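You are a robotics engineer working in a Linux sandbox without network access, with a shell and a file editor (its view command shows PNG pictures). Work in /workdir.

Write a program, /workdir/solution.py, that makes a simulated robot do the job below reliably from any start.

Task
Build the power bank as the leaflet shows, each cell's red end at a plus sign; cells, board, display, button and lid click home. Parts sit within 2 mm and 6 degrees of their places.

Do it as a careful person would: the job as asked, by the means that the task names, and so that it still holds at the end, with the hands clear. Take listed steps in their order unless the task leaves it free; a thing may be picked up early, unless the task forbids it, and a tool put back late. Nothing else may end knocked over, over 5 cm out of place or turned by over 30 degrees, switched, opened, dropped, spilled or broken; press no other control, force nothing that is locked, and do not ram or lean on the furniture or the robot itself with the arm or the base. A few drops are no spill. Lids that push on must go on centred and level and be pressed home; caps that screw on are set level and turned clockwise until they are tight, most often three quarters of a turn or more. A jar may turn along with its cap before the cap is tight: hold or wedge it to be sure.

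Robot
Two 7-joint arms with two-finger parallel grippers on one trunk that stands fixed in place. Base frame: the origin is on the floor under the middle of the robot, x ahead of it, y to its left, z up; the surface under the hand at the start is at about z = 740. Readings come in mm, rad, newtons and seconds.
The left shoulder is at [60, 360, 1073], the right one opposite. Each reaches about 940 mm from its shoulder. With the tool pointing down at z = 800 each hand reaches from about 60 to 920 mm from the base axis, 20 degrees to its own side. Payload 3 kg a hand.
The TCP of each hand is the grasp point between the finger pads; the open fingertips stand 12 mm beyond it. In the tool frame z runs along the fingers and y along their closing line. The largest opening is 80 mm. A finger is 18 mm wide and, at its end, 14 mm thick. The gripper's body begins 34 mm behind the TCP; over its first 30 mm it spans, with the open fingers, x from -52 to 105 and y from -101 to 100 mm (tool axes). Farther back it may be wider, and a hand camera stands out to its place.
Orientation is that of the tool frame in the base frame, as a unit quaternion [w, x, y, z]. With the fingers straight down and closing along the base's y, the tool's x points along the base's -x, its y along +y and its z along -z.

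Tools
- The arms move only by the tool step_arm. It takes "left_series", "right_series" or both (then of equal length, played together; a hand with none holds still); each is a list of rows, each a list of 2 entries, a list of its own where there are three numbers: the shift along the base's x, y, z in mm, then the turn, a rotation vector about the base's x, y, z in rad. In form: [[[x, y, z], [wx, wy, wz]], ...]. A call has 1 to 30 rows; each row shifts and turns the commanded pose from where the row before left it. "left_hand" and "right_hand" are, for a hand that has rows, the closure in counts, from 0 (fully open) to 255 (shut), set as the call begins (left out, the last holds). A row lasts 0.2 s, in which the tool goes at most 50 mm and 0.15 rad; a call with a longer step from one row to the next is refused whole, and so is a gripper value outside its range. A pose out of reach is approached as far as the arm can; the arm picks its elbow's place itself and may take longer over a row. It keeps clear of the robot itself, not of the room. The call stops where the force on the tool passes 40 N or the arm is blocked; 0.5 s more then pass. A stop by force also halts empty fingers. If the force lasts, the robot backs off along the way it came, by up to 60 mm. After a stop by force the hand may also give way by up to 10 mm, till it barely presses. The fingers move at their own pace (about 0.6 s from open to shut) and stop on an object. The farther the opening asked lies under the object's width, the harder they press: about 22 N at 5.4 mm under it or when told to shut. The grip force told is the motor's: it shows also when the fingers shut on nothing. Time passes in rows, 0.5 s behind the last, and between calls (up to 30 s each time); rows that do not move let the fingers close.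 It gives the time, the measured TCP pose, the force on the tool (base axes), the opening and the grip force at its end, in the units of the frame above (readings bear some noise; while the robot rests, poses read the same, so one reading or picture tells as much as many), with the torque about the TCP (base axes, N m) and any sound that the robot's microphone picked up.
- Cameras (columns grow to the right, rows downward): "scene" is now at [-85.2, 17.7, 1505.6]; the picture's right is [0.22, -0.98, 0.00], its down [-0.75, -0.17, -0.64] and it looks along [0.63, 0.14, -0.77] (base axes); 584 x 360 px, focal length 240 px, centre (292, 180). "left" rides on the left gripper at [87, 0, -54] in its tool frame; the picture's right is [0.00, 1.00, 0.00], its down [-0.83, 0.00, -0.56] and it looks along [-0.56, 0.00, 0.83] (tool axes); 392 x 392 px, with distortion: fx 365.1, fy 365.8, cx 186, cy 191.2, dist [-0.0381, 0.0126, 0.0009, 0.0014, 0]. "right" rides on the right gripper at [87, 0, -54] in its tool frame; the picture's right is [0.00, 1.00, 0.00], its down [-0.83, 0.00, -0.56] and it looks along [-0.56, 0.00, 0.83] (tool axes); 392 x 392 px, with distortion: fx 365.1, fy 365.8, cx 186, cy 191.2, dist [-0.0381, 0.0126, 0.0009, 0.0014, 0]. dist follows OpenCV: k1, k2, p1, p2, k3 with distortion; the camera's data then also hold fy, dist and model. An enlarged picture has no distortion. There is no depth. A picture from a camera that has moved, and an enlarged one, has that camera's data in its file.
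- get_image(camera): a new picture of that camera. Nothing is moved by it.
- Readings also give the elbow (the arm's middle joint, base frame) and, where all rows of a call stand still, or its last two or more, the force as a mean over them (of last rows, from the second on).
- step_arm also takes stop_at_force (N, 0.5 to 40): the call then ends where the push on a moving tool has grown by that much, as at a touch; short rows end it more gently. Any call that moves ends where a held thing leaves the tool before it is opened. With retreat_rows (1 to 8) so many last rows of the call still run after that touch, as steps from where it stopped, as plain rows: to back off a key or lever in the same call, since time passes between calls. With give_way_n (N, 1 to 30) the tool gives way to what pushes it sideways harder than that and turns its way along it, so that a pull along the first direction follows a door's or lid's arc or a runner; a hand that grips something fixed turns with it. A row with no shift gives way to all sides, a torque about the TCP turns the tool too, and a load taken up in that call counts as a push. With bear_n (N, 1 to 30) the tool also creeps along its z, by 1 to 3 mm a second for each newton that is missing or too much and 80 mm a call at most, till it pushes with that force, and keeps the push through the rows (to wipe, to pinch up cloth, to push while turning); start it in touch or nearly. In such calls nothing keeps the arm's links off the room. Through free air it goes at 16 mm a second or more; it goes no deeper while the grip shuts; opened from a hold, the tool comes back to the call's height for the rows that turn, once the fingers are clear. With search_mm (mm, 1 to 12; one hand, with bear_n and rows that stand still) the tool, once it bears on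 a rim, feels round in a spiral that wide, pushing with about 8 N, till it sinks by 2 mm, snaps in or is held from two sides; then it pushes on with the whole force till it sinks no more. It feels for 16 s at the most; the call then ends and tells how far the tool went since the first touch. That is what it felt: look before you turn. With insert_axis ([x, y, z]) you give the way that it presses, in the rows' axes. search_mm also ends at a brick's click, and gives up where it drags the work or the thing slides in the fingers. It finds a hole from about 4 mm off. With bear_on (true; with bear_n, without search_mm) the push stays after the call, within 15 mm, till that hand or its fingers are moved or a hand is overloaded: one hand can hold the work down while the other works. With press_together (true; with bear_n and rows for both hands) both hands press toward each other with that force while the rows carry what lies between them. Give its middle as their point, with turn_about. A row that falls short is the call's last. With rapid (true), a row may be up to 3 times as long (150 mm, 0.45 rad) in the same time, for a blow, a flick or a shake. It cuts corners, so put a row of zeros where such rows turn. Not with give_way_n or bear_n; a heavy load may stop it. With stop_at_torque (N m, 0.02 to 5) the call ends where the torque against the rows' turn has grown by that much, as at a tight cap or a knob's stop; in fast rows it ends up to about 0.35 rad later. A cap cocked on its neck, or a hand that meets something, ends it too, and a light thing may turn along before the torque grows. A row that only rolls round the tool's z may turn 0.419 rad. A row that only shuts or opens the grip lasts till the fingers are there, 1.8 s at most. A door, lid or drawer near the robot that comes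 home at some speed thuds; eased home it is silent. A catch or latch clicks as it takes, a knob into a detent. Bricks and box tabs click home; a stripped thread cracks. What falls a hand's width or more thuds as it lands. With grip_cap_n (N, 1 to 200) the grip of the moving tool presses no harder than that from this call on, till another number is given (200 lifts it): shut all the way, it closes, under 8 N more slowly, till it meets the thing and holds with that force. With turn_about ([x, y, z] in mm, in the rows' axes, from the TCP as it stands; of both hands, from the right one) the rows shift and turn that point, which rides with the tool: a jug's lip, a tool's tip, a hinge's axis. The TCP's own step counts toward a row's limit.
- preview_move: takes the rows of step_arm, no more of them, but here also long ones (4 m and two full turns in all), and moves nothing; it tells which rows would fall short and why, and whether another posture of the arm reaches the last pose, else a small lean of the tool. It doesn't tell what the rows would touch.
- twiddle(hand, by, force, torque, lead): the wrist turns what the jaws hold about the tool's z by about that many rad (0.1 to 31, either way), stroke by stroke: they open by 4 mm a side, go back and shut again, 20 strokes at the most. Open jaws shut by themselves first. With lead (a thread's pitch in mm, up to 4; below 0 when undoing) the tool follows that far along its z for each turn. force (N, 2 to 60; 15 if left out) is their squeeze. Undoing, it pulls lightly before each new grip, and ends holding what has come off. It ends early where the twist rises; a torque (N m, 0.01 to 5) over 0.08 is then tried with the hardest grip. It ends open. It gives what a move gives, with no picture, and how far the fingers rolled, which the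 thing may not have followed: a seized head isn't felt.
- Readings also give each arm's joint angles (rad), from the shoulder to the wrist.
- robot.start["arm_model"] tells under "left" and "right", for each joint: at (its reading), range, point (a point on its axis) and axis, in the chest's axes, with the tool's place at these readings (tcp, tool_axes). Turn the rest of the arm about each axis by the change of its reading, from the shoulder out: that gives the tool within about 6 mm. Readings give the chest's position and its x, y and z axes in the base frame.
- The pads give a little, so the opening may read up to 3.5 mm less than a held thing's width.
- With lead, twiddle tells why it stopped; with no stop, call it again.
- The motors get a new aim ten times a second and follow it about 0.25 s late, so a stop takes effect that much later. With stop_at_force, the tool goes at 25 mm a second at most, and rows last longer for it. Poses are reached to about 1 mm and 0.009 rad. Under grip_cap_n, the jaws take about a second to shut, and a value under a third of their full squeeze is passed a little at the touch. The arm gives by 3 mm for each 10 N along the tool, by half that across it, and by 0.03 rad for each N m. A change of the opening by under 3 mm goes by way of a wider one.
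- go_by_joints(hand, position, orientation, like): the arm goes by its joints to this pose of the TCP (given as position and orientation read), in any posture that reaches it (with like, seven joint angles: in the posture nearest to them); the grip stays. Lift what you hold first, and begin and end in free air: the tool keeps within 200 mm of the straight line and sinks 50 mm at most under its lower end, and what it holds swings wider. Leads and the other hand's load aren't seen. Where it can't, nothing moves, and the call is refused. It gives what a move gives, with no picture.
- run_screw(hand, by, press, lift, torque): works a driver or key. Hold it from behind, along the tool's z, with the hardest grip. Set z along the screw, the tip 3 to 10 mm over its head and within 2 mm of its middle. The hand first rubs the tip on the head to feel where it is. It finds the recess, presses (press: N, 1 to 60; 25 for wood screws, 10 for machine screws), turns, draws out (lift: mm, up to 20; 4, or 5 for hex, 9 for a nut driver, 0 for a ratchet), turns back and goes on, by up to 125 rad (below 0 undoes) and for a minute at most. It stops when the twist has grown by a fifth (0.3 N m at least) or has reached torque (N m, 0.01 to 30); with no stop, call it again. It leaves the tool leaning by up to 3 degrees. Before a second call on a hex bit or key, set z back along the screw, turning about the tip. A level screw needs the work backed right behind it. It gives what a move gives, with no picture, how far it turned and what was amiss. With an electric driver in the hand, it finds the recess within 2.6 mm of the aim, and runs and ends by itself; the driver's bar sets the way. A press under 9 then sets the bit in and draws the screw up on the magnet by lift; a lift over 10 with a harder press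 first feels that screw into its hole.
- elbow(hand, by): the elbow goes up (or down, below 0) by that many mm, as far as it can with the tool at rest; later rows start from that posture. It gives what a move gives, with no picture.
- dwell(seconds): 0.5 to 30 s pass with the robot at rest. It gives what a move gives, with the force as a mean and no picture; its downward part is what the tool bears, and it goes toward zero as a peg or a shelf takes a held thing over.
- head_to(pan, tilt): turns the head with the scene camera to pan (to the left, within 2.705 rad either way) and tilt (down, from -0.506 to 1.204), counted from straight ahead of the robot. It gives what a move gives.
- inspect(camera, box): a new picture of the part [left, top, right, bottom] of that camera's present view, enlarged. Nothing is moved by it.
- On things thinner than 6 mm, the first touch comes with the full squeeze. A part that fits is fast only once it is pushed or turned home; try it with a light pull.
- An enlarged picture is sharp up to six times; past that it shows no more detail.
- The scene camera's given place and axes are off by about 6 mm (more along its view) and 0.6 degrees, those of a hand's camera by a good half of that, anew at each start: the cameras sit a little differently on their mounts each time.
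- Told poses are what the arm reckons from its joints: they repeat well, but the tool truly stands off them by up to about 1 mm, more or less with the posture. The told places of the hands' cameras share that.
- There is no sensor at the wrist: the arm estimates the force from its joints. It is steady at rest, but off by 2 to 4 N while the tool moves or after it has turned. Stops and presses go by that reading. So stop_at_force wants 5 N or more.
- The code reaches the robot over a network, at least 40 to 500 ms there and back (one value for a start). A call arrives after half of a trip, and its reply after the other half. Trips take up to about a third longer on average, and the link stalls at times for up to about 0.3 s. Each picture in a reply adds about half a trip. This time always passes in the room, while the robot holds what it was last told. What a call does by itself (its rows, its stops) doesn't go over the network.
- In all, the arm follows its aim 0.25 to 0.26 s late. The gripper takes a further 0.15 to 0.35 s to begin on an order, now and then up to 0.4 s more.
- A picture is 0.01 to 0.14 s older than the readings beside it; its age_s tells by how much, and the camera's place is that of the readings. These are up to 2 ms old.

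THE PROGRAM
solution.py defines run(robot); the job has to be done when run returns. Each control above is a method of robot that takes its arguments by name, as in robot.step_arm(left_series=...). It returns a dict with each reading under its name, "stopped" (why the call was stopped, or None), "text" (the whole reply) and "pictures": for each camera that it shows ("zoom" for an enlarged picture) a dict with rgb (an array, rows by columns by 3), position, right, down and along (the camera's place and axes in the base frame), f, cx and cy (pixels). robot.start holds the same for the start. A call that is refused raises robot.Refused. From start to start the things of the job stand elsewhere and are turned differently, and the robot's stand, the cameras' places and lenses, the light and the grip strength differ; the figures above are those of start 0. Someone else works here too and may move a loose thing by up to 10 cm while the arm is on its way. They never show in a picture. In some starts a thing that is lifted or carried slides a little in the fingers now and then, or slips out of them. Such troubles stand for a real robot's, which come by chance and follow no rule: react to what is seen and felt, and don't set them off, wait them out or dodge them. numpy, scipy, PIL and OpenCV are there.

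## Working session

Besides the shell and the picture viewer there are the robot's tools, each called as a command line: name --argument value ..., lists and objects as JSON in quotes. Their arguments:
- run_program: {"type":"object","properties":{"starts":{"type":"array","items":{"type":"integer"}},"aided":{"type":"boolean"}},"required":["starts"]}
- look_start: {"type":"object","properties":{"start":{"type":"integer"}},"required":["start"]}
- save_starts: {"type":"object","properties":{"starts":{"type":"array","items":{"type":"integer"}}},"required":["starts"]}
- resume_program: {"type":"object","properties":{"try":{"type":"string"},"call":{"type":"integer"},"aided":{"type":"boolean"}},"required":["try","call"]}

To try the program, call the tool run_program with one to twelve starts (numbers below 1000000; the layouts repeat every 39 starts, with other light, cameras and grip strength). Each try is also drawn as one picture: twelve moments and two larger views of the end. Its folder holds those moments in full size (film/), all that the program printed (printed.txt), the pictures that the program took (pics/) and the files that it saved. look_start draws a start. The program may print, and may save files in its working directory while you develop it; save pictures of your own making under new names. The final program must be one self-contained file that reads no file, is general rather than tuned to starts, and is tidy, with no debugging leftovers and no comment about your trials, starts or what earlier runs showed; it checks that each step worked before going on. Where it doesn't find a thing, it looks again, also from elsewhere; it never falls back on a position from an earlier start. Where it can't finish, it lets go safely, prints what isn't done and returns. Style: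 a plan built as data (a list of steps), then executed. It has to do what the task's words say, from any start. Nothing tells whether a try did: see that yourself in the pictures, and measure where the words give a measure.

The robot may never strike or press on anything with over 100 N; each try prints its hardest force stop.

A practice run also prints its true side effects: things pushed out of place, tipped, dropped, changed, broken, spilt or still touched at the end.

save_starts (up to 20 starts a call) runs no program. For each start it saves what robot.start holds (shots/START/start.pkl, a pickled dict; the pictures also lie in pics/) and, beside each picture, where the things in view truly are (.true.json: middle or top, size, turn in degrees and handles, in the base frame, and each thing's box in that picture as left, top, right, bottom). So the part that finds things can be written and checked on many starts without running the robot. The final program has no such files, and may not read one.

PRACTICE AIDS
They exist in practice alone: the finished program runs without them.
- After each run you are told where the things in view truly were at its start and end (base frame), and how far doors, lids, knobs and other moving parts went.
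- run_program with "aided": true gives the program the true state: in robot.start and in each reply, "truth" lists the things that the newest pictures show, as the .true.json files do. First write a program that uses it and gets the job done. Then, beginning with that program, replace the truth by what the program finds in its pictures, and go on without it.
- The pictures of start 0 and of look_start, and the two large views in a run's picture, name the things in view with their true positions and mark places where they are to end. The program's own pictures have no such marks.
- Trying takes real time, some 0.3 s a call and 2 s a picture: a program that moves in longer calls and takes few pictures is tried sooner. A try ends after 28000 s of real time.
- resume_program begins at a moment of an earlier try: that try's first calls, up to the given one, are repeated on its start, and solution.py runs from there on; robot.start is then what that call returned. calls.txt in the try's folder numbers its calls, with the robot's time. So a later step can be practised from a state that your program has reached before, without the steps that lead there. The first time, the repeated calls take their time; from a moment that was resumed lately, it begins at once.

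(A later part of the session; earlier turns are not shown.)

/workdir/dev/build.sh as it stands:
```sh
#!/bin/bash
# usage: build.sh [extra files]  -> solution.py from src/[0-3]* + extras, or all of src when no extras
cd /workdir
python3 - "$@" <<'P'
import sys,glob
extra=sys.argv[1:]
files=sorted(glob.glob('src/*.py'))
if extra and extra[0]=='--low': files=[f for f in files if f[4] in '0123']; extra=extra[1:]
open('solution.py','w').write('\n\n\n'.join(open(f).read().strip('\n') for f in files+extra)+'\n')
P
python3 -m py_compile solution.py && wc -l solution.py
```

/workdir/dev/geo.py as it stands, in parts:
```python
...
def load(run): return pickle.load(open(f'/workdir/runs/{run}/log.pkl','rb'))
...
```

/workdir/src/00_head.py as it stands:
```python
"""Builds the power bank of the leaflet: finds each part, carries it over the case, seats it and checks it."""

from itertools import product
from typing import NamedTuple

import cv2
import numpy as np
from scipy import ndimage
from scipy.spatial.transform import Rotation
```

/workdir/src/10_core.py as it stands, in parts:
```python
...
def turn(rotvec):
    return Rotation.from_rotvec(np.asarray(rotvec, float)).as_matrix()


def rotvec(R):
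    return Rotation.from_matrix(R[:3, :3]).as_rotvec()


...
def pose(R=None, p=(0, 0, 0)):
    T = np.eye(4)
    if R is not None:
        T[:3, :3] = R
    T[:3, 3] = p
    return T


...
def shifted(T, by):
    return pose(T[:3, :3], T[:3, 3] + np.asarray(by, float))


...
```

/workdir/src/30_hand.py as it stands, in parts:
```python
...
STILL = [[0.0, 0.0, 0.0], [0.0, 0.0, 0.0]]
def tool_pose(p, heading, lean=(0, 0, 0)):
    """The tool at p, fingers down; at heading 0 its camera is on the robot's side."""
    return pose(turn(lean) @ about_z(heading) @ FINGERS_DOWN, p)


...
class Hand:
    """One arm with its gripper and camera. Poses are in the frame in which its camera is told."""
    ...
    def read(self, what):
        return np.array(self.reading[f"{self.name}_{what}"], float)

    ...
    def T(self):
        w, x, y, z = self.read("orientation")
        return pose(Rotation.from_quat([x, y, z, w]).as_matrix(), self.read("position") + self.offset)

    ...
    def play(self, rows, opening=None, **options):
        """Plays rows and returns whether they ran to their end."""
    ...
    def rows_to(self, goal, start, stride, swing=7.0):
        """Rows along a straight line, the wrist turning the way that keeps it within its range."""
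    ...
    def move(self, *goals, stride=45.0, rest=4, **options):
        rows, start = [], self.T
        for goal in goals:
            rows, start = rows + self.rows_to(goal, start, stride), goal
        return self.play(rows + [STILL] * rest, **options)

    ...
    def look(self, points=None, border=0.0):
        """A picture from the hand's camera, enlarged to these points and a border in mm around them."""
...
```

```bash
cd /workdir; cut -c1-200 runs/009_start18/printed.txt | sed -n 110,300p | grep -v "press dz" | head -90; grep -n "snap\|click\|heard" runs/009_start18/printed.txt | cut -c1-160
```

```text
===== cell4
twists 36.56 -95.31
found [750.46, 316.73, 749.1, 0.0, -0.0, 77.44] 0.7 120 single [750.51, 316.75, 748.54] [750.66, 316.7, 749.15]
grasp err [-0.44, -0.14, -0.69, 0.24, 0.09, 0.18]
    gripped [750.76, 316.5, 765.29] F [1.1, 0.6, -1.0] w 64.0 28.9 None []
    hover [547.86, 82.1, 787.39] F [1.9, -0.3, -0.1] w 64.0 28.5 None []
inhand [0.39, -0.05, -1.06, -0.04, 0.24, -0.55] 0.71 48 case [554.77, 105.53, 739.83, -78.93] 0.51 137 err [1.02, -0.36, -1.4, -0.26, 0.01, -1.58]
inhand [0.08, 0.06, -0.72, -0.3, 0.24, -0.83] 0.69 48 case [555.12, 104.89, 740.06, -78.89] 0.55 152 err [-0.63, 0.93, -0.45, 0.24, 0.27, -0.39]
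inhand [0.3, -0.08, -0.91, -0.29, 0.24, -0.77] 0.71 48 case [555.13, 105.44, 740.39, -78.77] 0.63 154 err [0.34, -0.98, -0.44, -0.11, -0.07, -0.09]
inhand [0.37, -0.11, -0.93, -0.38, 0.24, -0.95] 0.69 47 case [555.22, 104.96, 740.38, -78.76] 0.64 157 err [-0.18, -0.11, 0.32, -0.09, 0.02, -0.29]
mid err [0.1, 1.27, 17.02, -0.02, 0.36, 0.22]
    mid [549.96, 82.87, 784.58] F [0.5, 0.1, 2.4] w 64.0 29.2 stopped in row 5 (left hand): the force on the tool changed by as much as was asked; the commanded pose now lies on the row's line, as far
end err [0.38, 1.34, 16.92, 0.11, 0.46, 0.22]
    end [550.06, 82.57, 784.48] F [-0.1, 0.1, 0.4] w 64.0 28.5 stopped in row 6 (left hand): the force on the tool changed by as much as was asked; the commanded pose now lies on the row's line, as fa
    open [550.06, 82.67, 784.48] F [-1.9, 0.8, -0.9] w 71.0 0.2 None []
released [0.62, -0.17, 0.37, 0.0, -1.25, -0.3] 0.28 41 case [555.0, 106.05, 740.14, -78.8] 0.58 109
pressed [-0.61, -1.07, 0.67, 0.01, 4.28, 0.45] 0.5 37 case [555.57, 105.08, 739.1, -78.37] 0.27 102
===== board
twists 41.18 18.06
found [474.16, -9.19, 739.94, 0.0, 0.0, -53.36] 0.8 325 single [474.11, -9.25, 740.03] [474.37, -9.32, 740.18]
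grasp err [0.42, -0.07, -0.16, -0.1, 0.05, 0.13]
    gripped [472.72, -6.31, 757.9] F [0.1, -0.5, 1.6] w 34.0 28.4 None []
    hover [569.22, 39.89, 777.7] F [-0.3, -1.2, 3.6] w 34.0 29.3 None []
inhand [0.87, -0.2, -0.17, -0.55, -1.45, 0.26] 0.81 136 case [556.2, 106.58, 740.33, -78.61] 0.22 76 err [1.45, -0.74, 1.05, 0.31, -1.61, -0.01]
inhand [0.86, -0.2, -0.16, -0.67, -1.39, 0.08] 0.8 136 case [557.01, 107.6, 740.65, -78.32] 0.22 79 err [0.88, -0.39, 0.77, 0.54, -0.17, -0.52]
inhand [0.94, -0.2, -0.15, -0.7, -1.83, 0.08] 0.79 136 case [556.97, 108.22, 740.91, -77.67] 0.26 89 err [0.77, -1.28, 0.64, 0.06, -0.41, -0.35]
inhand [1.11, -0.24, -0.02, -0.86, -3.04, 0.03] 0.78 136 case [555.6, 108.24, 740.85, -77.31] 0.23 78 err [0.48, 0.75, 0.5, -0.03, -1.28, -0.76]
mid err [-0.07, 1.2, 13.33, -0.09, 0.16, -0.08]
    mid [572.35, 42.83, 777.59] F [0.6, -0.5, 0.8] w 34.0 29.1 stopped in row 4 (right hand): the force on the tool changed by as much as was asked; the commanded pose now lies on the row's line, as f
end err [0.34, 0.3, 13.33, -0.08, 0.16, 0.08]
    end [571.55, 42.23, 777.59] F [0.0, 0.4, 1.4] w 34.0 28.6 stopped in row 6 (right hand): the force on the tool changed by as much as was asked; the commanded pose now lies on the row's line, as fa
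bear [-0.35, 1.45, 13.13, 0.17, 0.22, 0.08]
    bear [572.45, 43.13, 777.39] F [-2.5, -3.1, 13.9] w 34.0 28.9 None []
    open [572.45, 43.13, 777.59] F [0.7, -0.8, 1.4] w 41.1 0.1 None []
released [1.63, -0.73, 1.28, 0.24, 0.84, 0.8] 0.29 145 case [556.62, 109.21, 741.61, -77.31] 0.27 114
pressed [1.13, -2.25, -3.27, 1.41, 3.58, 0.98] 0.19 119 case [556.3, 109.01, 741.49, -77.17] 0.09 136
===== display
twists 40.51 19.58
found [529.46, -195.99, 751.38, -0.0, -0.0, -75.42] 0.86 178 single [529.49, -195.9, 751.09] [529.3, -195.63, 750.98]
grasp err [0.07, -0.32, 0.2, 0.12, 0.34, 0.29]
    gripped [529.79, -195.98, 765.18] F [1.2, 1.6, 1.5] w 20.0 29.4 None []
    hover [576.89, 45.42, 781.38] F [-1.7, -1.0, 12.0] w 20.0 29.2 None []
inhand [0.66, 0.13, 0.53, 0.84, 0.53, -0.16] 0.88 59 case [555.87, 109.27, 741.35, -77.27] 0.09 65 err [0.05, 0.44, 4.75, -0.64, 0.42, -0.32]
inhand [0.79, 0.16, 0.42, 1.03, 0.64, -0.2] 0.88 59 case [556.53, 109.86, 741.49, -77.28] 0.12 57 err [-0.9, 0.76, 2.89, -0.52, 0.18, 0.1]
inhand [0.87, 0.17, 0.36, 1.1, 0.67, -0.18] 0.89 59 case [557.53, 109.69, 741.15, -77.27] 0.19 53 err [-0.53, -0.62, -0.81, 0.3, 0.02, -0.11]
inhand [0.91, 0.18, 0.32, 1.14, 0.71, -0.16] 0.89 59 case [557.28, 109.33, 740.81, -77.28] 0.24 52 err [-0.62, -0.29, -0.68, 0.27, 0.01, -0.1]
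mid err [0.52, -0.38, 5.12, 0.08, -0.08, 0.19]
    mid [577.5, 44.41, 774.47] F [3.0, 1.4, 6.8] w 20.0 28.8 None []
end err [0.56, 0.53, 2.72, 0.06, -0.24, 0.19]
    end [578.4, 44.61, 772.07] F [-1.1, 0.2, 0.6] w 20.0 29.2 stopped in row 9 (right hand): the force on the tool changed by as much as was asked; the commanded pose now lies on the row's line, as fa
    open [578.4, 44.61, 772.17] F [-0.8, 1.1, -0.9] w 27.0 0.1 None []
released [-0.15, 0.24, -0.95, 0.22, -0.1, 0.25] 0.28 78 case [556.47, 108.65, 740.62, -77.48] 0.13 85
pressed [-0.03, -0.19, -0.96, 0.19, -0.15, 0.0] 0.18 79 case [556.73, 109.1, 740.8, -77.2] 0.09 92
===== button
twists 35.8 18.89
found [456.85, -183.59, 750.57, 0.0, -0.0, -75.0] 0.78 60 single [456.88, -183.61, 750.63] [456.81, -183.5, 750.47]
grasp err [0.18, -0.31, 0.19, -0.0, -0.0, 0.21]
    gripped [457.3, -183.68, 768.08] F [0.1, 0.2, 0.4] w 8.9 29.1 None []
    hover [560.4, 41.32, 780.98] F [0.2, 0.9, -0.4] w 8.9 29.1 None []
inhand [0.58, -0.1, 0.99, 0.02, -0.69, -0.28] 0.89 14 case [556.22, 109.47, 741.3, -77.53] 0.18 23 err [0.67, 2.31, -0.02, -0.2, -0.58, 0.33]
inhand [0.46, -0.03, 1.09, 0.02, -0.62, -0.28] 0.91 14 case [555.57, 110.29, 742.15, -77.62] 0.33 25 err [0.64, 1.05, -0.87, 0.32, -0.03, -0.08]
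inhand [0.39, -0.01, 1.14, 0.04, -0.63, -0.28] 0.91 14 case [556.2, 110.57, 742.18, -77.52] 0.33 21 err [0.77, -0.95, 0.2, -0.19, -0.03, -0.17]
inhand [0.33, -0.02, 1.18, 0.03, -0.65, -0.28] 0.92 14 case [556.24, 110.65, 742.23, -77.45] 0.38 22 err [-0.15, 0.16, 0.38, -0.19, -0.05, -0.24]
mid err [0.38, -0.38, 5.48, 0.1, -0.26, 0.16]
    mid [557.69, 42.33, 779.11] F [0.5, -0.9, -0.2] w 8.9 28.9 None []
end err [0.02, 0.58, -0.22, 0.08, 0.31, -0.33]
    end [558.59, 42.73, 773.41] F [0.2, 1.2, -1.1] w 8.9 29.1 None []
bear [-0.4, 1.72, -3.12, -0.14, 0.58, -0.23]
    bear [559.69, 43.33, 770.51] F [-1.4, -2.7, 14.8] w 8.9 28.7 None []
    open [559.99, 43.03, 770.71] F [-0.4, 0.5, 0.7] w 16.6 0.1 None []
released [0.3, 0.46, 1.21, -0.06, 0.01, -0.13] 0.15 30 case [555.31, 111.08, 742.78, -77.32] 0.27 38
pressed [0.41, 0.23, 2.52, 0.08, -0.14, 0.06] 0.12 30 case [555.13, 111.13, 742.75, -77.51] 0.19 49
===== torch
twists 42.36 8.16
found [604.94, -188.39, 743.34, -0.0, -0.0, -75.47] 0.73 160 single [604.73, -188.24, 742.72] [604.92, -188.06, 743.0]
grasp err [-0.39, -0.51, 0.03, 0.02, -0.16, -0.18]
    gripped [605.33, -187.78, 769.31] F [0.1, -0.1, 0.1] w 39.6 28.8 None []
    hover [542.83, 159.22, 822.71] F [-0.8, 0.9, -0.9] w 0.0 19.8 stopped in row 15 (right hand): the held thing left the tool; the commanded pose is now the measured one ['stopped in row 15 (right ha
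inhand [-0.31, -0.93, -0.16, -0.43, 1.62, -0.01] 0.19 45 case [556.52, 111.37, 742.71, -77.36] 0.08 78 err [41.15, -2.09, 29.81, 0.33, 1.65, -0.16]
inhand [-1.01, -1.0, -0.62, -0.48, 2.95, 0.01] 0.15 47 case [556.54, 112.55, 743.73, -77.35] 0.05 61 err [1.15, -0.75, -1.84, 0.22, 1.48, -0.11]
inhand [-1.96, -1.22, -1.27, -0.39, 3.11, -0.01] 0.15 51 case [555.62, 113.07, 744.23, -77.16] 0.06 57 err [0.89, 0.71, -1.58, -0.26, 0.35, -0.02]
inhand [-2.53, -0.58, -1.79, -0.02, 2.07, -0.31] 0.14 54 case [555.32, 113.4, 744.68, -77.1] 0.07 56 err [1.5, 0.72, -0.8, -0.67, -1.19, -0.38]
mid err [0.26, 0.15, 6.05, -0.16, -0.27, 0.19]
    mid [535.92, 201.7, 779.86] F [0.8, 0.1, 0.6] w 0.0 20.0 None []
end err [-0.1, 0.24, -0.28, -0.17, 0.3, -0.46]
    end [536.02, 201.8, 773.56] F [-1.4, -0.6, -0.4] w 0.0 19.9 None []
    open [536.02, 201.8, 773.56] F [-1.7, -1.2, -0.1] w 47.0 0.1 None []
released [0.37, -0.28, -0.82, -0.38, 0.08, -0.45] 0.15 34 case [555.36, 113.66, 744.86, -77.1] 0.02 51
===== port
twists 38.16 20.93
45:   press dz 0.19 [-1.1, -1.9, 4.4] None ['heard: snap']
72:   press dz 0.15 [-1.6, 0.8, 3.4] None ['heard: snap']
100:   press dz 1.79 [-0.9, 0.1, 3.1] None ['heard: snap']
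131:   press dz 0.02 [-0.4, 1.8, 2.6] None ['heard: snap']
```

View /workdir/runs/009_start18/film.png

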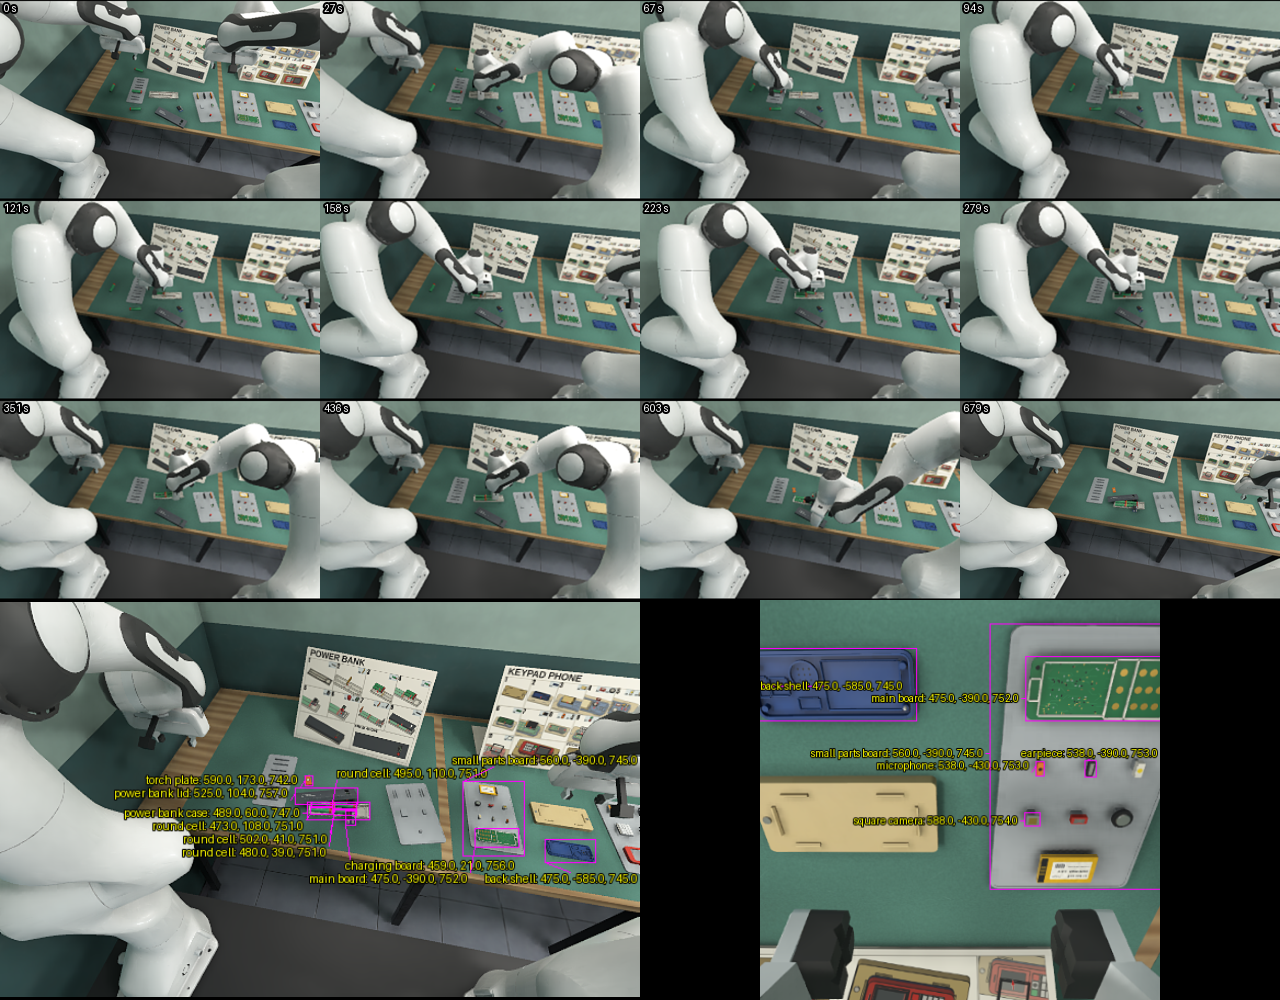

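```bash
cd /workdir; cat dev/pshapes.py | tail -22; cat mont.py; python3 -c "
import pickle
L=pickle.load(open('runs/009_start18/log.pkl','rb'))
print([(i,l[0]) for i,l in enumerate(L)])"
```

```text
def cell(r=9,L=32.5,xb=25.5,re=8.5,r2=9):
    s=Shape(5.); s.rod(0,(-L,L),(0,0),r,(-L+1,L-1)); s.ring(0,xb,(0,0),r,24)
    s.ring(0,L,(0,0),r2,24); s.ring(0,-L,(0,0),r2,24)
    return s
def lid(L=92,W=24.1,H=13.5,cx=66.3,by=-13,br=5.7,dy=6.,dx=6.45,dl=10):
    s=Shape(6.); s.block((-L,L),(-W,W),(0,H),'tu')
    for k in (-1,1): s.line((-L,k*W,0),(L,k*W,0))
    s.ring(2,H,(cx,by),br,16); s.patch(2,H,(cx-dx,cx+dx),(dy-dl,dy+dl))
    return s
def overlay(view,items,zoom=1.0,gain=True):
    im=view.rgb[...,::-1].astype(np.float32)
    if gain: im=255*np.clip(im/np.percentile(im,99.5),0,1)**.7
    im=cv2.resize(im.astype(np.uint8),None,fx=zoom,fy=zoom,interpolation=cv2.INTER_CUBIC)
    for i,(s,T) in enumerate(items):
        p=Probes(view,s,T,items[:i]+items[i+1:])
        if not len(p.points): continue
        o,w=p.nearest(.2)
        for ab,ww in zip(p.pixels,w):
            ab=ab.mean(0)+(ab-ab.mean(0))*.6
            a,b=np.int32(((ab+.5)*zoom-.5)*16)
            cv2.line(im,tuple(a),tuple(b),(255,255,0) if ww>.3 else (255,0,255),1,cv2.LINE_AA,4)
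    return im
import sys
from PIL import Image, ImageDraw
def mont(files,out,cols=3,rot=0,scale=1.0,label=True):
    ims=[Image.open(f).convert('RGB').rotate(rot,expand=True) for f in files]
    if scale!=1: ims=[i.resize((int(i.width*scale),int(i.height*scale)),Image.LANCZOS) for i in ims]
    w=max(i.width for i in ims);h=max(i.height for i in ims)
    rows=(len(ims)+cols-1)//cols
    M=Image.new('RGB',(w*cols,h*rows))
    for k,i in enumerate(ims):
        if label: ImageDraw.Draw(i).text((2,2),'/'.join(files[k].split('/')[-3:]).replace('/pics',''),fill=(255,255,0))
        M.paste(i,((k%cols)*w,(k//cols)*h))
    M.save(out)
if __name__=='__main__':
    mont(sys.argv[5:],sys.argv[1],int(sys.argv[2]),int(sys.argv[3]),float(sys.argv[4]))
[(0, 'fing'), (1, 'case'), (2, 'case'), (3, 'bridge v1'), (4, 'bridge v2'), (5, 'bridge hover'), (6, 'bridge hover'), (7, 'bridge hover'), (8, 'bridge hover'), (9, 'bridge released'), (10, 'fing'), (11, 'case'), (12, 'case'), (13, 'cell1 v1'), (14, 'cell1 v2'), (15, 'cell1 hover'), (16, 'cell1 hover'), (17, 'cell1 hover'), (18, 'cell1 hover'), (19, 'cell1 released'), (20, 'cell1 pressed'), (21, 'cell2 v1'), (22, 'cell2 v2'), (23, 'cell2 hover'), (24, 'cell2 hover'), (25, 'cell2 hover'), (26, 'cell2 hover'), (27, 'cell2 released'), (28, 'cell2 pressed'), (29, 'cell3 v1'), (30, 'cell3 v2'), (31, 'cell3 hover'), (32, 'cell3 hover'), (33, 'cell3 hover'), (34, 'cell3 hover'), (35, 'cell3 released'), (36, 'cell3 pressed'), (37, 'cell4 v1'), (38, 'cell4 v2'), (39, 'cell4 hover'), (40, 'cell4 hover'), (41, 'cell4 hover'), (42, 'cell4 hover'), (43, 'cell4 released'), (44, 'cell4 pressed'), (45, 'board v1'), (46, 'board v2'), (47, 'board hover'), (48, 'board hover'), (49, 'board hover'), (50, 'board hover'), (51, 'board released'), (52, 'board pressed'),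 (53, 'display v1'), (54, 'display v2'), (55, 'display hover'), (56, 'display hover'), (57, 'display hover'), (58, 'display hover'), (59, 'display released'), (60, 'display pressed'), (61, 'button v1'), (62, 'button v2'), (63, 'button hover'), (64, 'button hover'), (65, 'button hover'), (66, 'button hover'), (67, 'button released'), (68, 'button pressed'), (69, 'torch v1'), (70, 'torch v2'), (71, 'torch hover'), (72, 'torch hover'), (73, 'torch hover'), (74, 'torch hover'), (75, 'torch released'), (76, 'port v1'), (77, 'port v2'), (78, 'port hover'), (79, 'port hover'), (80, 'port hover'), (81, 'port hover'), (82, 'port released'), (83, 'lid v1'), (84, 'lid v2'), (85, 'lid hover'), (86, 'lid hover'), (87, 'lid hover'), (88, 'lid hover'), (89, 'lid released'), (90, 'lid pressed')]
```

```bash
cd /workdir; cat > dev/logview.py <<'E'
import sys,pickle,glob
sys.path.insert(0,'/workdir')
src='\n'.join(open(f).read() for f in sorted(glob.glob('/workdir/src/[0-3]*.py')))
exec(src)
def sheet(ims,cols,out,size=320):
    ims=[cv2.resize(i,(size,int(size*i.shape[0]/i.shape[1])),interpolation=cv2.INTER_AREA) for i in ims]
    h=max(i.shape[0] for i in ims); rows=(len(ims)+cols-1)//cols
    M=np.zeros((rows*h,cols*size,3),np.uint8)
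    for k,i in enumerate(ims): M[k//cols*h:k//cols*h+i.shape[0],k%cols*size:(k%cols+1)*size]=i
    cv2.imwrite(out,M)
if __name__=='__main__':
    L=pickle.load(open(sys.argv[1],'rb')); ims=[]
    for i in map(int,sys.argv[4:]):
        im=np.ascontiguousarray(L[i][1]['rgb'][...,::-1]); cv2.putText(im,f'{i} {L[i][0]}',(5,25),0,.9,(0,255,255),2); ims.append(im)
    sheet(ims,int(sys.argv[2]),'/workdir/tmp/v.png',int(sys.argv[3]))
E
python3 dev/logview.py runs/009_start18/log.pkl 4 320 9 18 19 20 23 27 28 31 36 39 44 47
```

```text
(no output)
```

View /workdir/tmp/v.png

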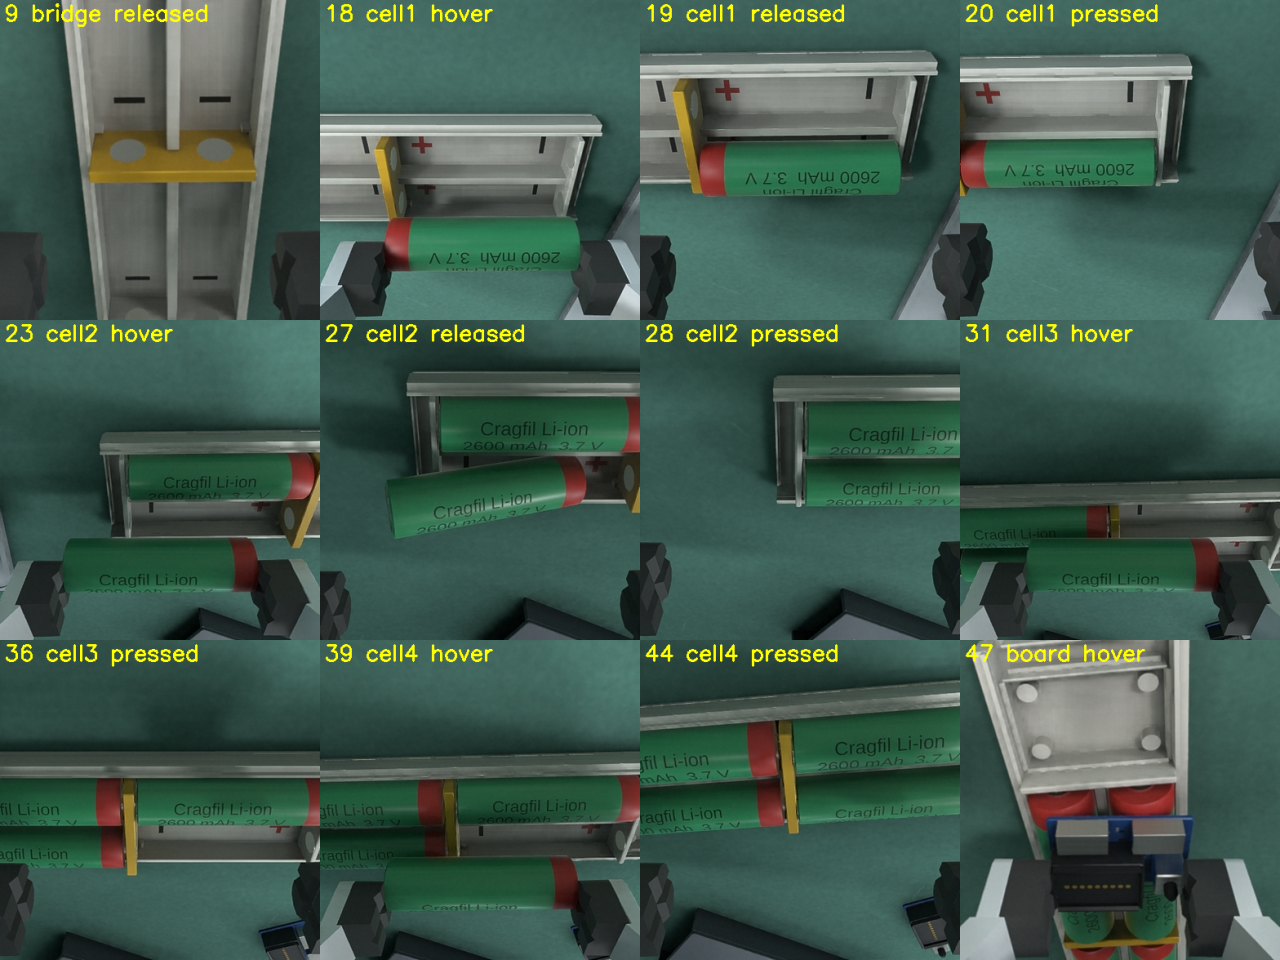

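```bash
cd /workdir
cat > dev/exp2.py <<'E'
import pickle
def say(*a): print(*[np.round(x,2).tolist() if isinstance(x,(np.ndarray,float)) else x for x in a])
def err(goal,T): return np.r_[T[:3,3]-goal[:3,3],np.degrees(rotvec(T[:3,:3]@goal[:3,:3].T))]
def run(robot):
    H={n:Hand(robot,n) for n in('left','right')}
    h=H['right']; L=H['left']
    L.move(tool_pose((480,500,950),0),rest=0)
    g=tool_pose((550,-100,850),20); h.move(g,rest=6); say('start',err(g,h.T))
    for k in range(14):
        h.play([[[.3 if k<6 else -.3,0,0],[0,0,0]]]+[STILL]*4); say('step',err(g,h.T))
    for g in (tool_pose((550,50,850),20),tool_pose((650,-100,850),-80),tool_pose((480,0,850),100),tool_pose((720,0,850),0)):
        h.move(g,rest=4); say('goal',err(g,h.T))
        for k in range(3):
            lead=pose(turn([.012,.012,.02])@g[:3,:3],g[:3,3]+[3,3,9])
            h.move(lead,shifted(g,[0,0,6]),g,stride=4,rest=4); say(' lead',err(g,h.T))
        for k in (1,2,3):
            h.play([[[0,0,-2.5],[0,0,0]]]*2+[STILL]*4); say('  down',err(shifted(g,[0,0,-5*k]),h.T))
        for k in range(3):
            h.move(shifted(g,[0,0,8]),g,stride=4,rest=4); say(' updown',err(g,h.T))
        for k in (1,2,3):
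            h.play([[[0,0,-2.5],[0,0,0]]]*2+[STILL]*4); say('  down',err(shifted(g,[0,0,-5*k]),h.T))
        for k in range(3):
            rows=h.rows_to(g,h.T,20); last=0
            for i,a in enumerate((2.4,-2,1.6,-1.3,1.05,-.85,.65,-.5,.35,-.2,0)):
                d=a-last; last=a; rows+=[[[d*.7,d*.7,d],[d*.004,d*.004,d*.007]],STILL]
            h.play(rows+[STILL]*3); say(' dither',err(g,h.T))
        for k in (1,2,3):
            h.play([[[0,0,-2.5],[0,0,0]]]*2+[STILL]*4); say('  down',err(shifted(g,[0,0,-5*k]),h.T))
    # profile pictures of the right gripper from the left camera
    LOG=[]
    for head in (0,90):
        h.move(tool_pose((520,-120,900),head),opening=40,rest=6)
        if head==0: L.move(tool_pose((520,300,960),-90),tool_pose((520,250,900),-90,np.radians([-56,0,0])),rest=6)
        v=L.look(); LOG.append((f'prof{head}',dict(rgb=v.rgb,f=v.f,cx=v.centre[0],cy=v.centre[1],position=v.T[:3,3],right=v.T[:3,0],down=v.T[:3,1],along=v.T[:3,2]),h.T,[]))
    pickle.dump(LOG,open('log.pkl','wb'))
E
dev/build.sh --low dev/exp2.py
```

```text
623 solution.py
```

run_program --starts '[18]'

```text
start 18: the program ran to its end; ended at 276 s after 98 calls; force stops 0; side effects: none; picture: runs/010_start18/film.png
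truly, at the start (base frame, mm): power bank case middle [559.0, 104.0, 747.0], turned -81.0 degrees; contact bridge middle [583.0, -106.0, 752.0], turned -75.0 degrees; port plate middle [594.0, -146.0, 753.0], turned -75.0 degrees; torch plate middle [604.0, -187.0, 753.0], turned -75.0 degrees; round cell middle [419.0, 247.0, 749.0], turned 102.0 degrees; round cell middle [549.0, 273.0, 753.0], turned -88.0 degrees; round cell middle [551.0, 440.0, 749.0], turned -2.0 degrees; round cell middle [751.0, 317.0, 749.0], turned 78.0 degrees; charging board middle [473.0, -8.0, 747.0], turned -53.0 degrees; charge display middle [529.0, -194.0, 754.0], turned -75.0 degrees; button cap middle [456.0, -182.0, 756.0], turned -75.0 degrees; power bank lid middle [403.0, 37.0, 747.0], turned -112.0 degrees; cell board middle [574.0, 274.0, 746.0], turned -88.0 degrees; fittings board middle [526.0, -164.0, 745.0], turned -75.0 degrees; torch lamp middle [538.0, -352.0, 754.0], turned -90.0 degrees; round loudspeaker middle [588.0, -352.0, 754.0], turned -90.0 degrees
truly, at the end (base frame, mm): power bank case middle [559.0, 104.0, 747.0], turned -81.0 degrees; contact bridge middle [583.0, -106.0, 752.0], turned -75.0 degrees; port plate middle [594.0, -146.0, 753.0], turned -75.0 degrees; torch plate middle [604.0, -187.0, 753.0], turned -75.0 degrees; round cell middle [419.0, 247.0, 749.0], turned 102.0 degrees; round cell middle [549.0, 273.0, 753.0], turned -88.0 degrees; round cell middle [551.0, 440.0, 749.0], turned -2.0 degrees; round cell middle [751.0, 317.0, 749.0], turned 78.0 degrees; charging board middle [473.0, -8.0, 747.0], turned -53.0 degrees; charge display middle [529.0, -194.0, 754.0], turned -75.0 degrees; button cap middle [456.0, -182.0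, 756.0], turned -75.0 degrees; power bank lid middle [403.0, 37.0, 747.0], turned -112.0 degrees; fittings board middle [526.0, -164.0, 745.0], turned -75.0 degrees; cell board middle [574.0, 274.0, 746.0], turned -88.0 degrees; torch lamp middle [538.0, -352.0, 754.0], turned -90.0 degrees; round loudspeaker middle [588.0, -352.0, 754.0], turned -90.0 degrees
.08, 0.04]
  down [0.1, -1.1, 0.3, 0.45, 0.08, 0.04]
goal [0.2, 1.0, 0.1, 0.21, 0.42, -0.02]
 lead [-0.2, 0.0, 0.0, -0.15, -0.18, -0.1]
 lead [-0.1, -0.1, 0.2, -0.03, 0.32, -0.02]
 lead [0.2, -0.2, -0.4, 0.03, -0.32, 0.14]
  down [0.0, -0.1, -0.4, 0.03, -0.32, 0.14]
  down [-0.2, 0.1, 0.0, 0.03, -0.32, 0.14]
  down [-0.2, 0.1, -0.1, 0.03, -0.32, 0.14]
 updown [0.0, -0.4, 0.0, 0.0, 0.0, -0.1]
 updown [-0.4, 0.2, 0.2, 0.0, 0.0, -0.1]
 updown [0.1, 0.4, 0.5, 0.0, 0.0, -0.1]
  down [0.2, 0.3, -0.2, 0.0, 0.0, -0.1]
  down [0.3, 0.3, -0.1, 0.0, 0.0, -0.1]
  down [0.3, 0.6, 0.0, 0.0, 0.0, -0.1]
 dither [-0.1, -0.9, -0.5, 0.09, -0.07, -0.02]
 dither [-0.4, 0.0, 0.4, 0.16, 0.01, 0.14]
 dither [0.2, -0.4, -0.5, -0.19, 0.31, 0.14]
  down [0.1, -0.1, -0.3, -0.19, 0.31, 0.14]
  down [0.1, 0.0, 0.1, -0.19, 0.31, 0.14]
  down [-0.2, 0.2, 0.2, -0.19, 0.31, 0.14]
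goal [1.4, -1.4, 0.6, -0.09, 0.07, -0.02]
 lead [-0.3, 0.8, 0.0, -0.03, 0.32, -0.02]
 lead [-0.1, -0.6, -0.2, 0.01, -0.16, -0.1]
 lead [-0.4, -0.2, 0.2, 0.01, -0.16, -0.1]
  down [-0.1, 0.3, 0.3, 0.01, -0.16, -0.1]
  down [0.3, 0.1, 0.4, 0.01, -0.16, -0.1]
  down [0.2, 0.0, 0.7, 0.01, -0.16, -0.1]
 updown [0.2, -0.1, -0.6, 0.01, -0.16, -0.1]
 updown [0.3, -0.2, -0.2, -0.01, 0.16, 0.3]
 updown [-0.3, 0.2, 0.7, -0.01, 0.16, -0.18]
  down [-0.2, 0.6, 0.6, -0.01, 0.16, -0.1]
  down [-0.4, 0.5, 0.3, -0.01, 0.16, -0.1]
  down [-0.4, 0.1, 0.6, -0.01, 0.16, -0.1]
 dither [-0.3, 0.1, -0.6, 0.34, -0.13, 0.23]
 dither [-0.1, -0.4, 0.4, -0.07, -0.09, 0.14]
 dither [0.3, -0.3, -0.4, -0.25, 0.06, -0.1]
  down [0.4, -0.3, 0.4, -0.25, 0.06, -0.18]
  down [0.0, -0.1, 0.1, -0.25, 0.06, -0.18]
  down [0.3, -0.2, 0.2, -0.25, 0.06, -0.18]
goal [-0.1, 0.3, 0.2, 0.11, -0.11, 0.11]
 lead [-0.3, -0.3, 0.1, 0.0, 0.0, -0.46]
 lead [0.6, -0.2, 0.0, 0.0, -0.11, 0.46]
 lead [-0.2, 0.5, -0.3, -0.11, 0.46, 0.0]
  down [-0.4, 0.3, 0.1, -0.11, 0.46, 0.0]
  down [-0.5, 0.2, 0.2, -0.11, 0.46, 0.0]
  down [-0.2, 0.5, -0.1, -0.11, 0.46, 0.0]
 updown [-0.1, -0.5, 0.1, 0.0, -0.11, 0.0]
 updown [-0.1, -0.2, -0.2, 0.0, -0.11, 0.0]
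 updown [-0.1, -0.2, 0.2, 0.0, -0.11, 0.0]
  down [-0.2, -0.1, 0.2, 0.0, -0.11, 0.0]
  down [-0.4, -0.2, 0.3, 0.0, -0.11, 0.0]
  down [-0.3, -0.2, 0.0, 0.0, -0.11, 0.0]
 dither [-0.2, 0.6, 0.0, 0.11, 0.11, -0.34]
 dither [0.1, -0.3, 0.4, -0.23, -0.23, 0.11]
 dither [-0.3, -0.1, 0.1, -0.11, 0.34, 0.0]
  down [-0.3, 0.0, -0.2, -0.11, 0.34, 0.0]
  down [0.0, -0.1, -0.1, -0.11, 0.34, 0.0]
  down [-0.2, -0.2, -0.4, -0.11, 0.34, 0.0]
```

```bash
cd /workdir; head -42 runs/010_start18/printed.txt; python3 dev/logview.py runs/010_start18/log.pkl 2 640 0 1; python3 -c "
import pickle
L=pickle.load(open('runs/010_start18/log.pkl','rb')); print(L[0][1]['rgb'].shape,L[0][1]['f'])"
```

```text
start [0.2, 0.1, -0.1, 0.02, -0.11, -0.08]
step [0.2, 0.1, -0.1, 0.02, -0.11, -0.08]
step [0.2, 0.1, -0.1, 0.02, -0.11, -0.08]
step [1.1, 0.3, 0.0, 0.02, -0.11, -0.08]
step [1.1, 0.3, 0.0, 0.02, -0.11, -0.08]
step [1.1, 0.3, 0.0, 0.02, -0.11, -0.08]
step [2.1, 0.5, -0.3, 0.02, -0.11, -0.08]
step [2.1, 0.5, -0.3, 0.02, -0.11, -0.08]
step [1.0, 0.3, -0.3, 0.02, -0.11, -0.08]
step [1.0, 0.3, -0.3, 0.02, -0.11, -0.08]
step [1.0, 0.3, -0.3, 0.02, -0.11, -0.08]
step [0.1, -0.1, -0.3, 0.02, -0.11, -0.08]
step [0.1, -0.1, -0.3, 0.02, -0.11, -0.08]
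step [0.1, -0.1, -0.3, 0.02, -0.11, -0.08]
step [-1.0, -0.2, -0.4, 0.02, -0.11, -0.08]
goal [-0.1, -0.5, 0.3, 0.02, -0.11, -0.08]
 lead [0.2, 0.9, -0.3, -0.08, 0.45, 0.39]
 lead [0.2, 0.0, 0.4, 0.02, -0.11, 0.04]
 lead [-0.1, -0.1, 0.3, -0.02, 0.11, -0.42]
  down [-0.1, 0.0, -0.1, -0.02, 0.11, -0.42]
  down [-0.3, 0.2, 0.4, -0.02, 0.11, -0.42]
  down [0.0, -0.2, 0.1, -0.02, 0.11, -0.42]
 updown [0.0, -0.1, -0.2, 0.0, 0.0, 0.15]
 updown [-0.1, -0.2, -0.2, 0.0, 0.0, 0.15]
 updown [-0.3, -0.2, 0.3, 0.0, 0.0, 0.15]
  down [-0.5, -0.2, 0.4, 0.0, 0.0, 0.15]
  down [-0.4, 0.3, 0.3, 0.0, 0.0, 0.15]
  down [-0.6, 0.2, 0.4, 0.0, 0.0, 0.15]
 dither [0.3, 0.0, -0.4, 0.04, -0.23, -0.42]
 dither [0.3, 0.4, 0.1, -0.09, -0.13, 0.28]
 dither [-0.1, -0.8, 0.0, 0.45, 0.08, 0.04]
  down [0.1, -1.0, 0.1, 0.45, 0.08, 0.04]
  down [-0.2, -1.1, 0.0, 0.45, 0.08, 0.04]
  down [0.1, -1.1, 0.3, 0.45, 0.08, 0.04]
goal [0.2, 1.0, 0.1, 0.21, 0.42, -0.02]
 lead [-0.2, 0.0, 0.0, -0.15, -0.18, -0.1]
 lead [-0.1, -0.1, 0.2, -0.03, 0.32, -0.02]
 lead [0.2, -0.2, -0.4, 0.03, -0.32, 0.14]
  down [0.0, -0.1, -0.4, 0.03, -0.32, 0.14]
  down [-0.2, 0.1, 0.0, 0.03, -0.32, 0.14]
  down [-0.2, 0.1, -0.1, 0.03, -0.32, 0.14]
 updown [0.0, -0.4, 0.0, 0.0, 0.0, -0.1]
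(392, 392, 3) 358.3
```

View /workdir/tmp/v.png

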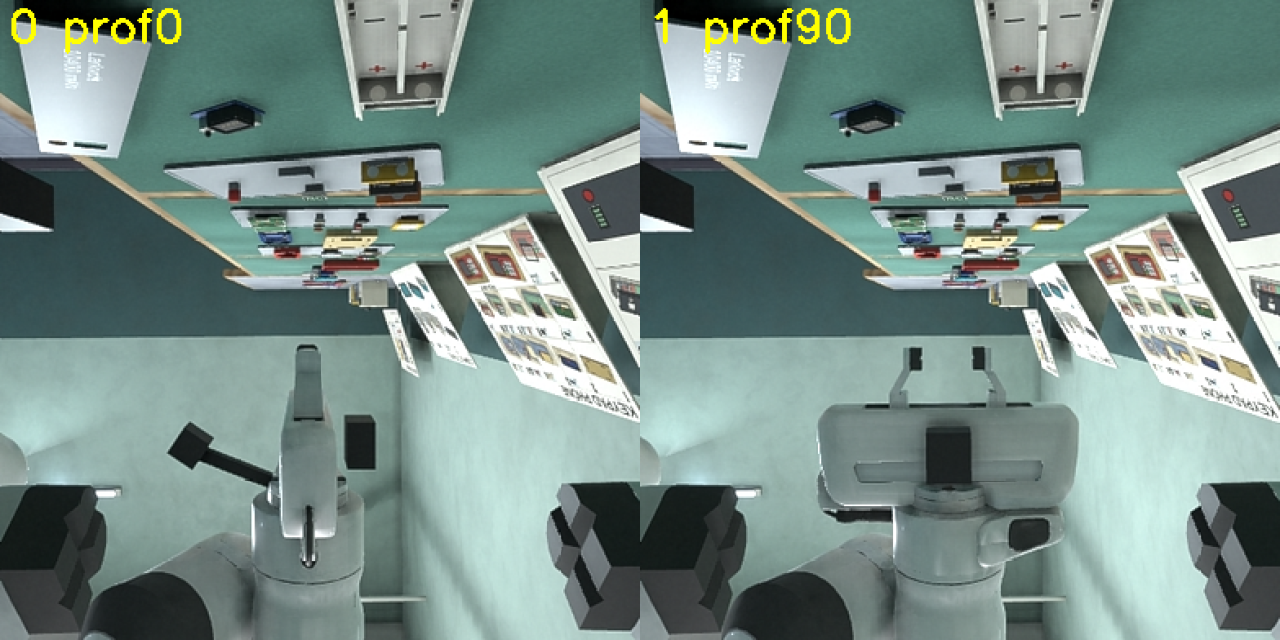

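```bash
cd /workdir; cat > dev/exp3.py <<'E'
import pickle
def run(robot):
    h=Hand(robot,'right'); rng=np.random.default_rng(1); out=[]
    for g in (tool_pose((550,-100,850),20),tool_pose((650,0,800),-70)):
        h.move(g,rest=6); c=np.zeros(3); rec=[]
        for k in range(70):
            n=rng.uniform(-3,3,3)
            h.play([[(n-c).tolist(),[0,0,0]]]+[STILL]*3); c=n
            rec.append(np.r_[c,h.T[:3,3]-g[:3,3],h.read('orientation')])
        out.append(np.array(rec))
    print(robot.start['text']); print(h.reading['text'])
    pickle.dump(out,open('log.pkl','wb'))
E
dev/build.sh --low dev/exp3.py
```

```text
600 solution.py
```

run_program --starts '[18]'

```text
start 18: the program ran to its end; ended at 214 s after 142 calls; force stops 0; side effects: none; picture: runs/011_start18/film.png
truly, at the start (base frame, mm): power bank case middle [559.0, 104.0, 747.0], turned -81.0 degrees; contact bridge middle [583.0, -106.0, 752.0], turned -75.0 degrees; port plate middle [594.0, -146.0, 753.0], turned -75.0 degrees; torch plate middle [604.0, -187.0, 753.0], turned -75.0 degrees; round cell middle [419.0, 247.0, 749.0], turned 102.0 degrees; round cell middle [549.0, 273.0, 753.0], turned -88.0 degrees; round cell middle [551.0, 440.0, 749.0], turned -2.0 degrees; round cell middle [751.0, 317.0, 749.0], turned 78.0 degrees; charging board middle [473.0, -8.0, 747.0], turned -53.0 degrees; charge display middle [529.0, -194.0, 754.0], turned -75.0 degrees; button cap middle [456.0, -182.0, 756.0], turned -75.0 degrees; power bank lid middle [403.0, 37.0, 747.0], turned -112.0 degrees; cell board middle [574.0, 274.0, 746.0], turned -88.0 degrees; fittings board middle [526.0, -164.0, 745.0], turned -75.0 degrees; torch lamp middle [538.0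, -352.0, 754.0], turned -90.0 degrees; round loudspeaker middle [588.0, -352.0, 754.0], turned -90.0 degrees
truly, at the end (base frame, mm): power bank case middle [559.0, 104.0, 747.0], turned -81.0 degrees; port plate middle [594.0, -146.0, 753.0], turned -75.0 degrees; torch plate middle [604.0, -187.0, 753.0], turned -75.0 degrees; round cell middle [419.0, 247.0, 749.0], turned 102.0 degrees; round cell middle [549.0, 273.0, 753.0], turned -88.0 degrees; round cell middle [551.0, 440.0, 749.0], turned -2.0 degrees; round cell middle [751.0, 317.0, 749.0], turned 78.0 degrees; charging board middle [473.0, -8.0, 747.0], turned -53.0 degrees; power bank lid middle [403.0, 37.0, 747.0], turned -112.0 degrees; power bank leaflet middle [845.0, 45.0, 873.0], turned -100.0 degrees; fittings board middle [526.0, -164.0, 745.0], turned -75.0 degrees; cell board middle [574.0, 274.0, 746.0], turned -88.0 degrees; small parts board middle [560.0, -390.0, 745.0], turned -90.0 degrees; main board middle [475.0, -390.0, 752.0], turned -90.0 degrees
time: 0.0
left_position: [517.0, 293.9, 1038.7]
left_orientation: [0.0, 0.0, 1.0, 0.0]
left_contact_force: [0.0, 0.0, 0.0]
left_wrist_torque: [0.0, 0.0, 0.0]
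left_gripper_width: 79.9
left_grasp_force: 0.2
left_joint angles: [0.066, -0.218, 0.075, 2.402, 0.019, 0.958, 0.127]
left_elbow: [72.0, 352.9, 1399.0]
right_position: [487.7, -162.0, 1068.9]
right_orientation: [0.0, 0.0, 1.0, 0.0]
right_contact_force: [0.0, 0.0, 0.0]
right_wrist_torque: [0.0, 0.0, 0.0]
right_gripper_width: 79.9
right_grasp_force: 0.0
right_joint angles: [0.302, -0.225, 0.126, 2.327, 0.031, 1.04, 0.408]
right_elbow: [65.9, -347.0, 1399.1]
chest position: [-0.0, -0.0, 1072.8]
chest axes: [[1.0, -0.0002, 0.0], [0.0002, 1.0, 0.0], [0.0, 0.0, 1.0]]
head pan, tilt: [0.178, 0.894]
time: 214.1
left_position: [517.0, 293.9, 1038.8]
left_orientation: [0.0, 0.0, 1.0, 0.0]
left_contact_force: [2.2, -0.7, 0.4]
left_mean force: [2.45, -0.35, 0.3]
left_wrist_torque: [0.14, 0.19, -0.31]
left_gripper_width: 79.9
left_grasp_force: 0.1
left_joint angles: [0.066, -0.218, 0.075, 2.402, 0.019, 0.958, 0.127]
left_elbow: [72.0, 352.9, 1399.0]
right_position: [651.7, 2.6, 796.6]
right_orientation: [0.0, 0.572, 0.82, 0.0]
right_contact_force: [-2.0, 5.1, -3.1]
right_mean force: [-1.64, 5.33, -3.1]
right_wrist_torque: [-0.48, -0.06, -0.24]
right_gripper_width: 79.9
right_grasp_force: 0.1
right_joint angles: [0.674, 0.817, -0.143, 1.588, 0.152, 0.747, 1.681]
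right_elbow: [290.9, -191.0, 1229.9]
right joints allow a turn about the tool's z of: [0.698, -5.934]
chest position: [-0.0, -0.0, 1072.8]
chest axes: [[1.0, 0.0, 0.0], [0.0, 1.0, 0.0], [0.0, 0.0, 1.0]]
head pan, tilt: [0.178, 0.894]
```

```bash
cd /workdir; python3 - <<'E'
import pickle,numpy as np
np.set_printoptions(precision=2,suppress=True,linewidth=150)
out=pickle.load(open('runs/011_start18/log.pkl','rb'))
for r in out:
    e=r[:,3:6]-r[:,:3]; print('mean',e.mean(0),'std',e.std(0),'max',np.abs(e-e.mean(0)).max(0)); print(np.unique(r[:,6:],axis=0))
    p=r[:,3:6]
    g=np.arange(-1.6,1.6,.025); K=np.stack(np.meshgrid(g,g,g[g>=-.01],indexing='ij'),-1).reshape(-1,3); K=K[np.linalg.norm(K,axis=1)>.4]
    A=np.concatenate([np.abs(np.exp(2j*np.pi*k@p.T).mean(1)) for k in np.array_split(K,40)])
    for i in range(6):
        j=A.argmax(); print(K[j],round(A[j],2),np.linalg.norm(K[j]).round(2)); A[(np.linalg.norm(K-K[j],axis=1)<.25)|(np.linalg.norm(K+K[j],axis=1)<.25)]=0
    d=np.diff(r[:,:3],axis=0); print('corr with dir',[np.corrcoef(np.sign(d[:,i]),e[1:,i])[0,1].round(2) for i in range(3)])
E
```

```text
mean [0.03 0.05 0.21] std [0.25 0.25 0.29] max [0.66 0.72 0.69]
[[ 0.   -0.17  0.98 -0.  ]
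 [ 0.   -0.17  0.98 -0.  ]]
[ 0.8  -0.75  0.97] 0.38 1.47
[-1.   -1.55  0.8 ] 0.38 2.01
[ 1.32 -0.9   1.35] 0.37 2.09
[-0.1   0.65  0.25] 0.36 0.7
[ 1.45 -0.68  1.  ] 0.36 1.89
[ 0.25 -1.05  0.97] 0.36 1.45
corr with dir [np.float64(-0.09), np.float64(-0.34), np.float64(-0.41)]
mean [ 0.17  0.38 -0.72] std [0.29 0.25 0.28] max [0.56 0.62 0.75]
[[0.   0.57 0.82 0.  ]]
[-1.05  0.52  0.25] 0.38 1.2
[0.77 1.57 0.77] 0.37 1.92
[-1.53 -1.2   1.15] 0.37 2.26
[-1.48 -0.73  1.35] 0.36 2.13
[-1.23  1.55  0.8 ] 0.36 2.13
[ 0.17 -0.1   0.55] 0.36 0.59
corr with dir [np.float64(-0.24), np.float64(-0.06), np.float64(0.02)]
```

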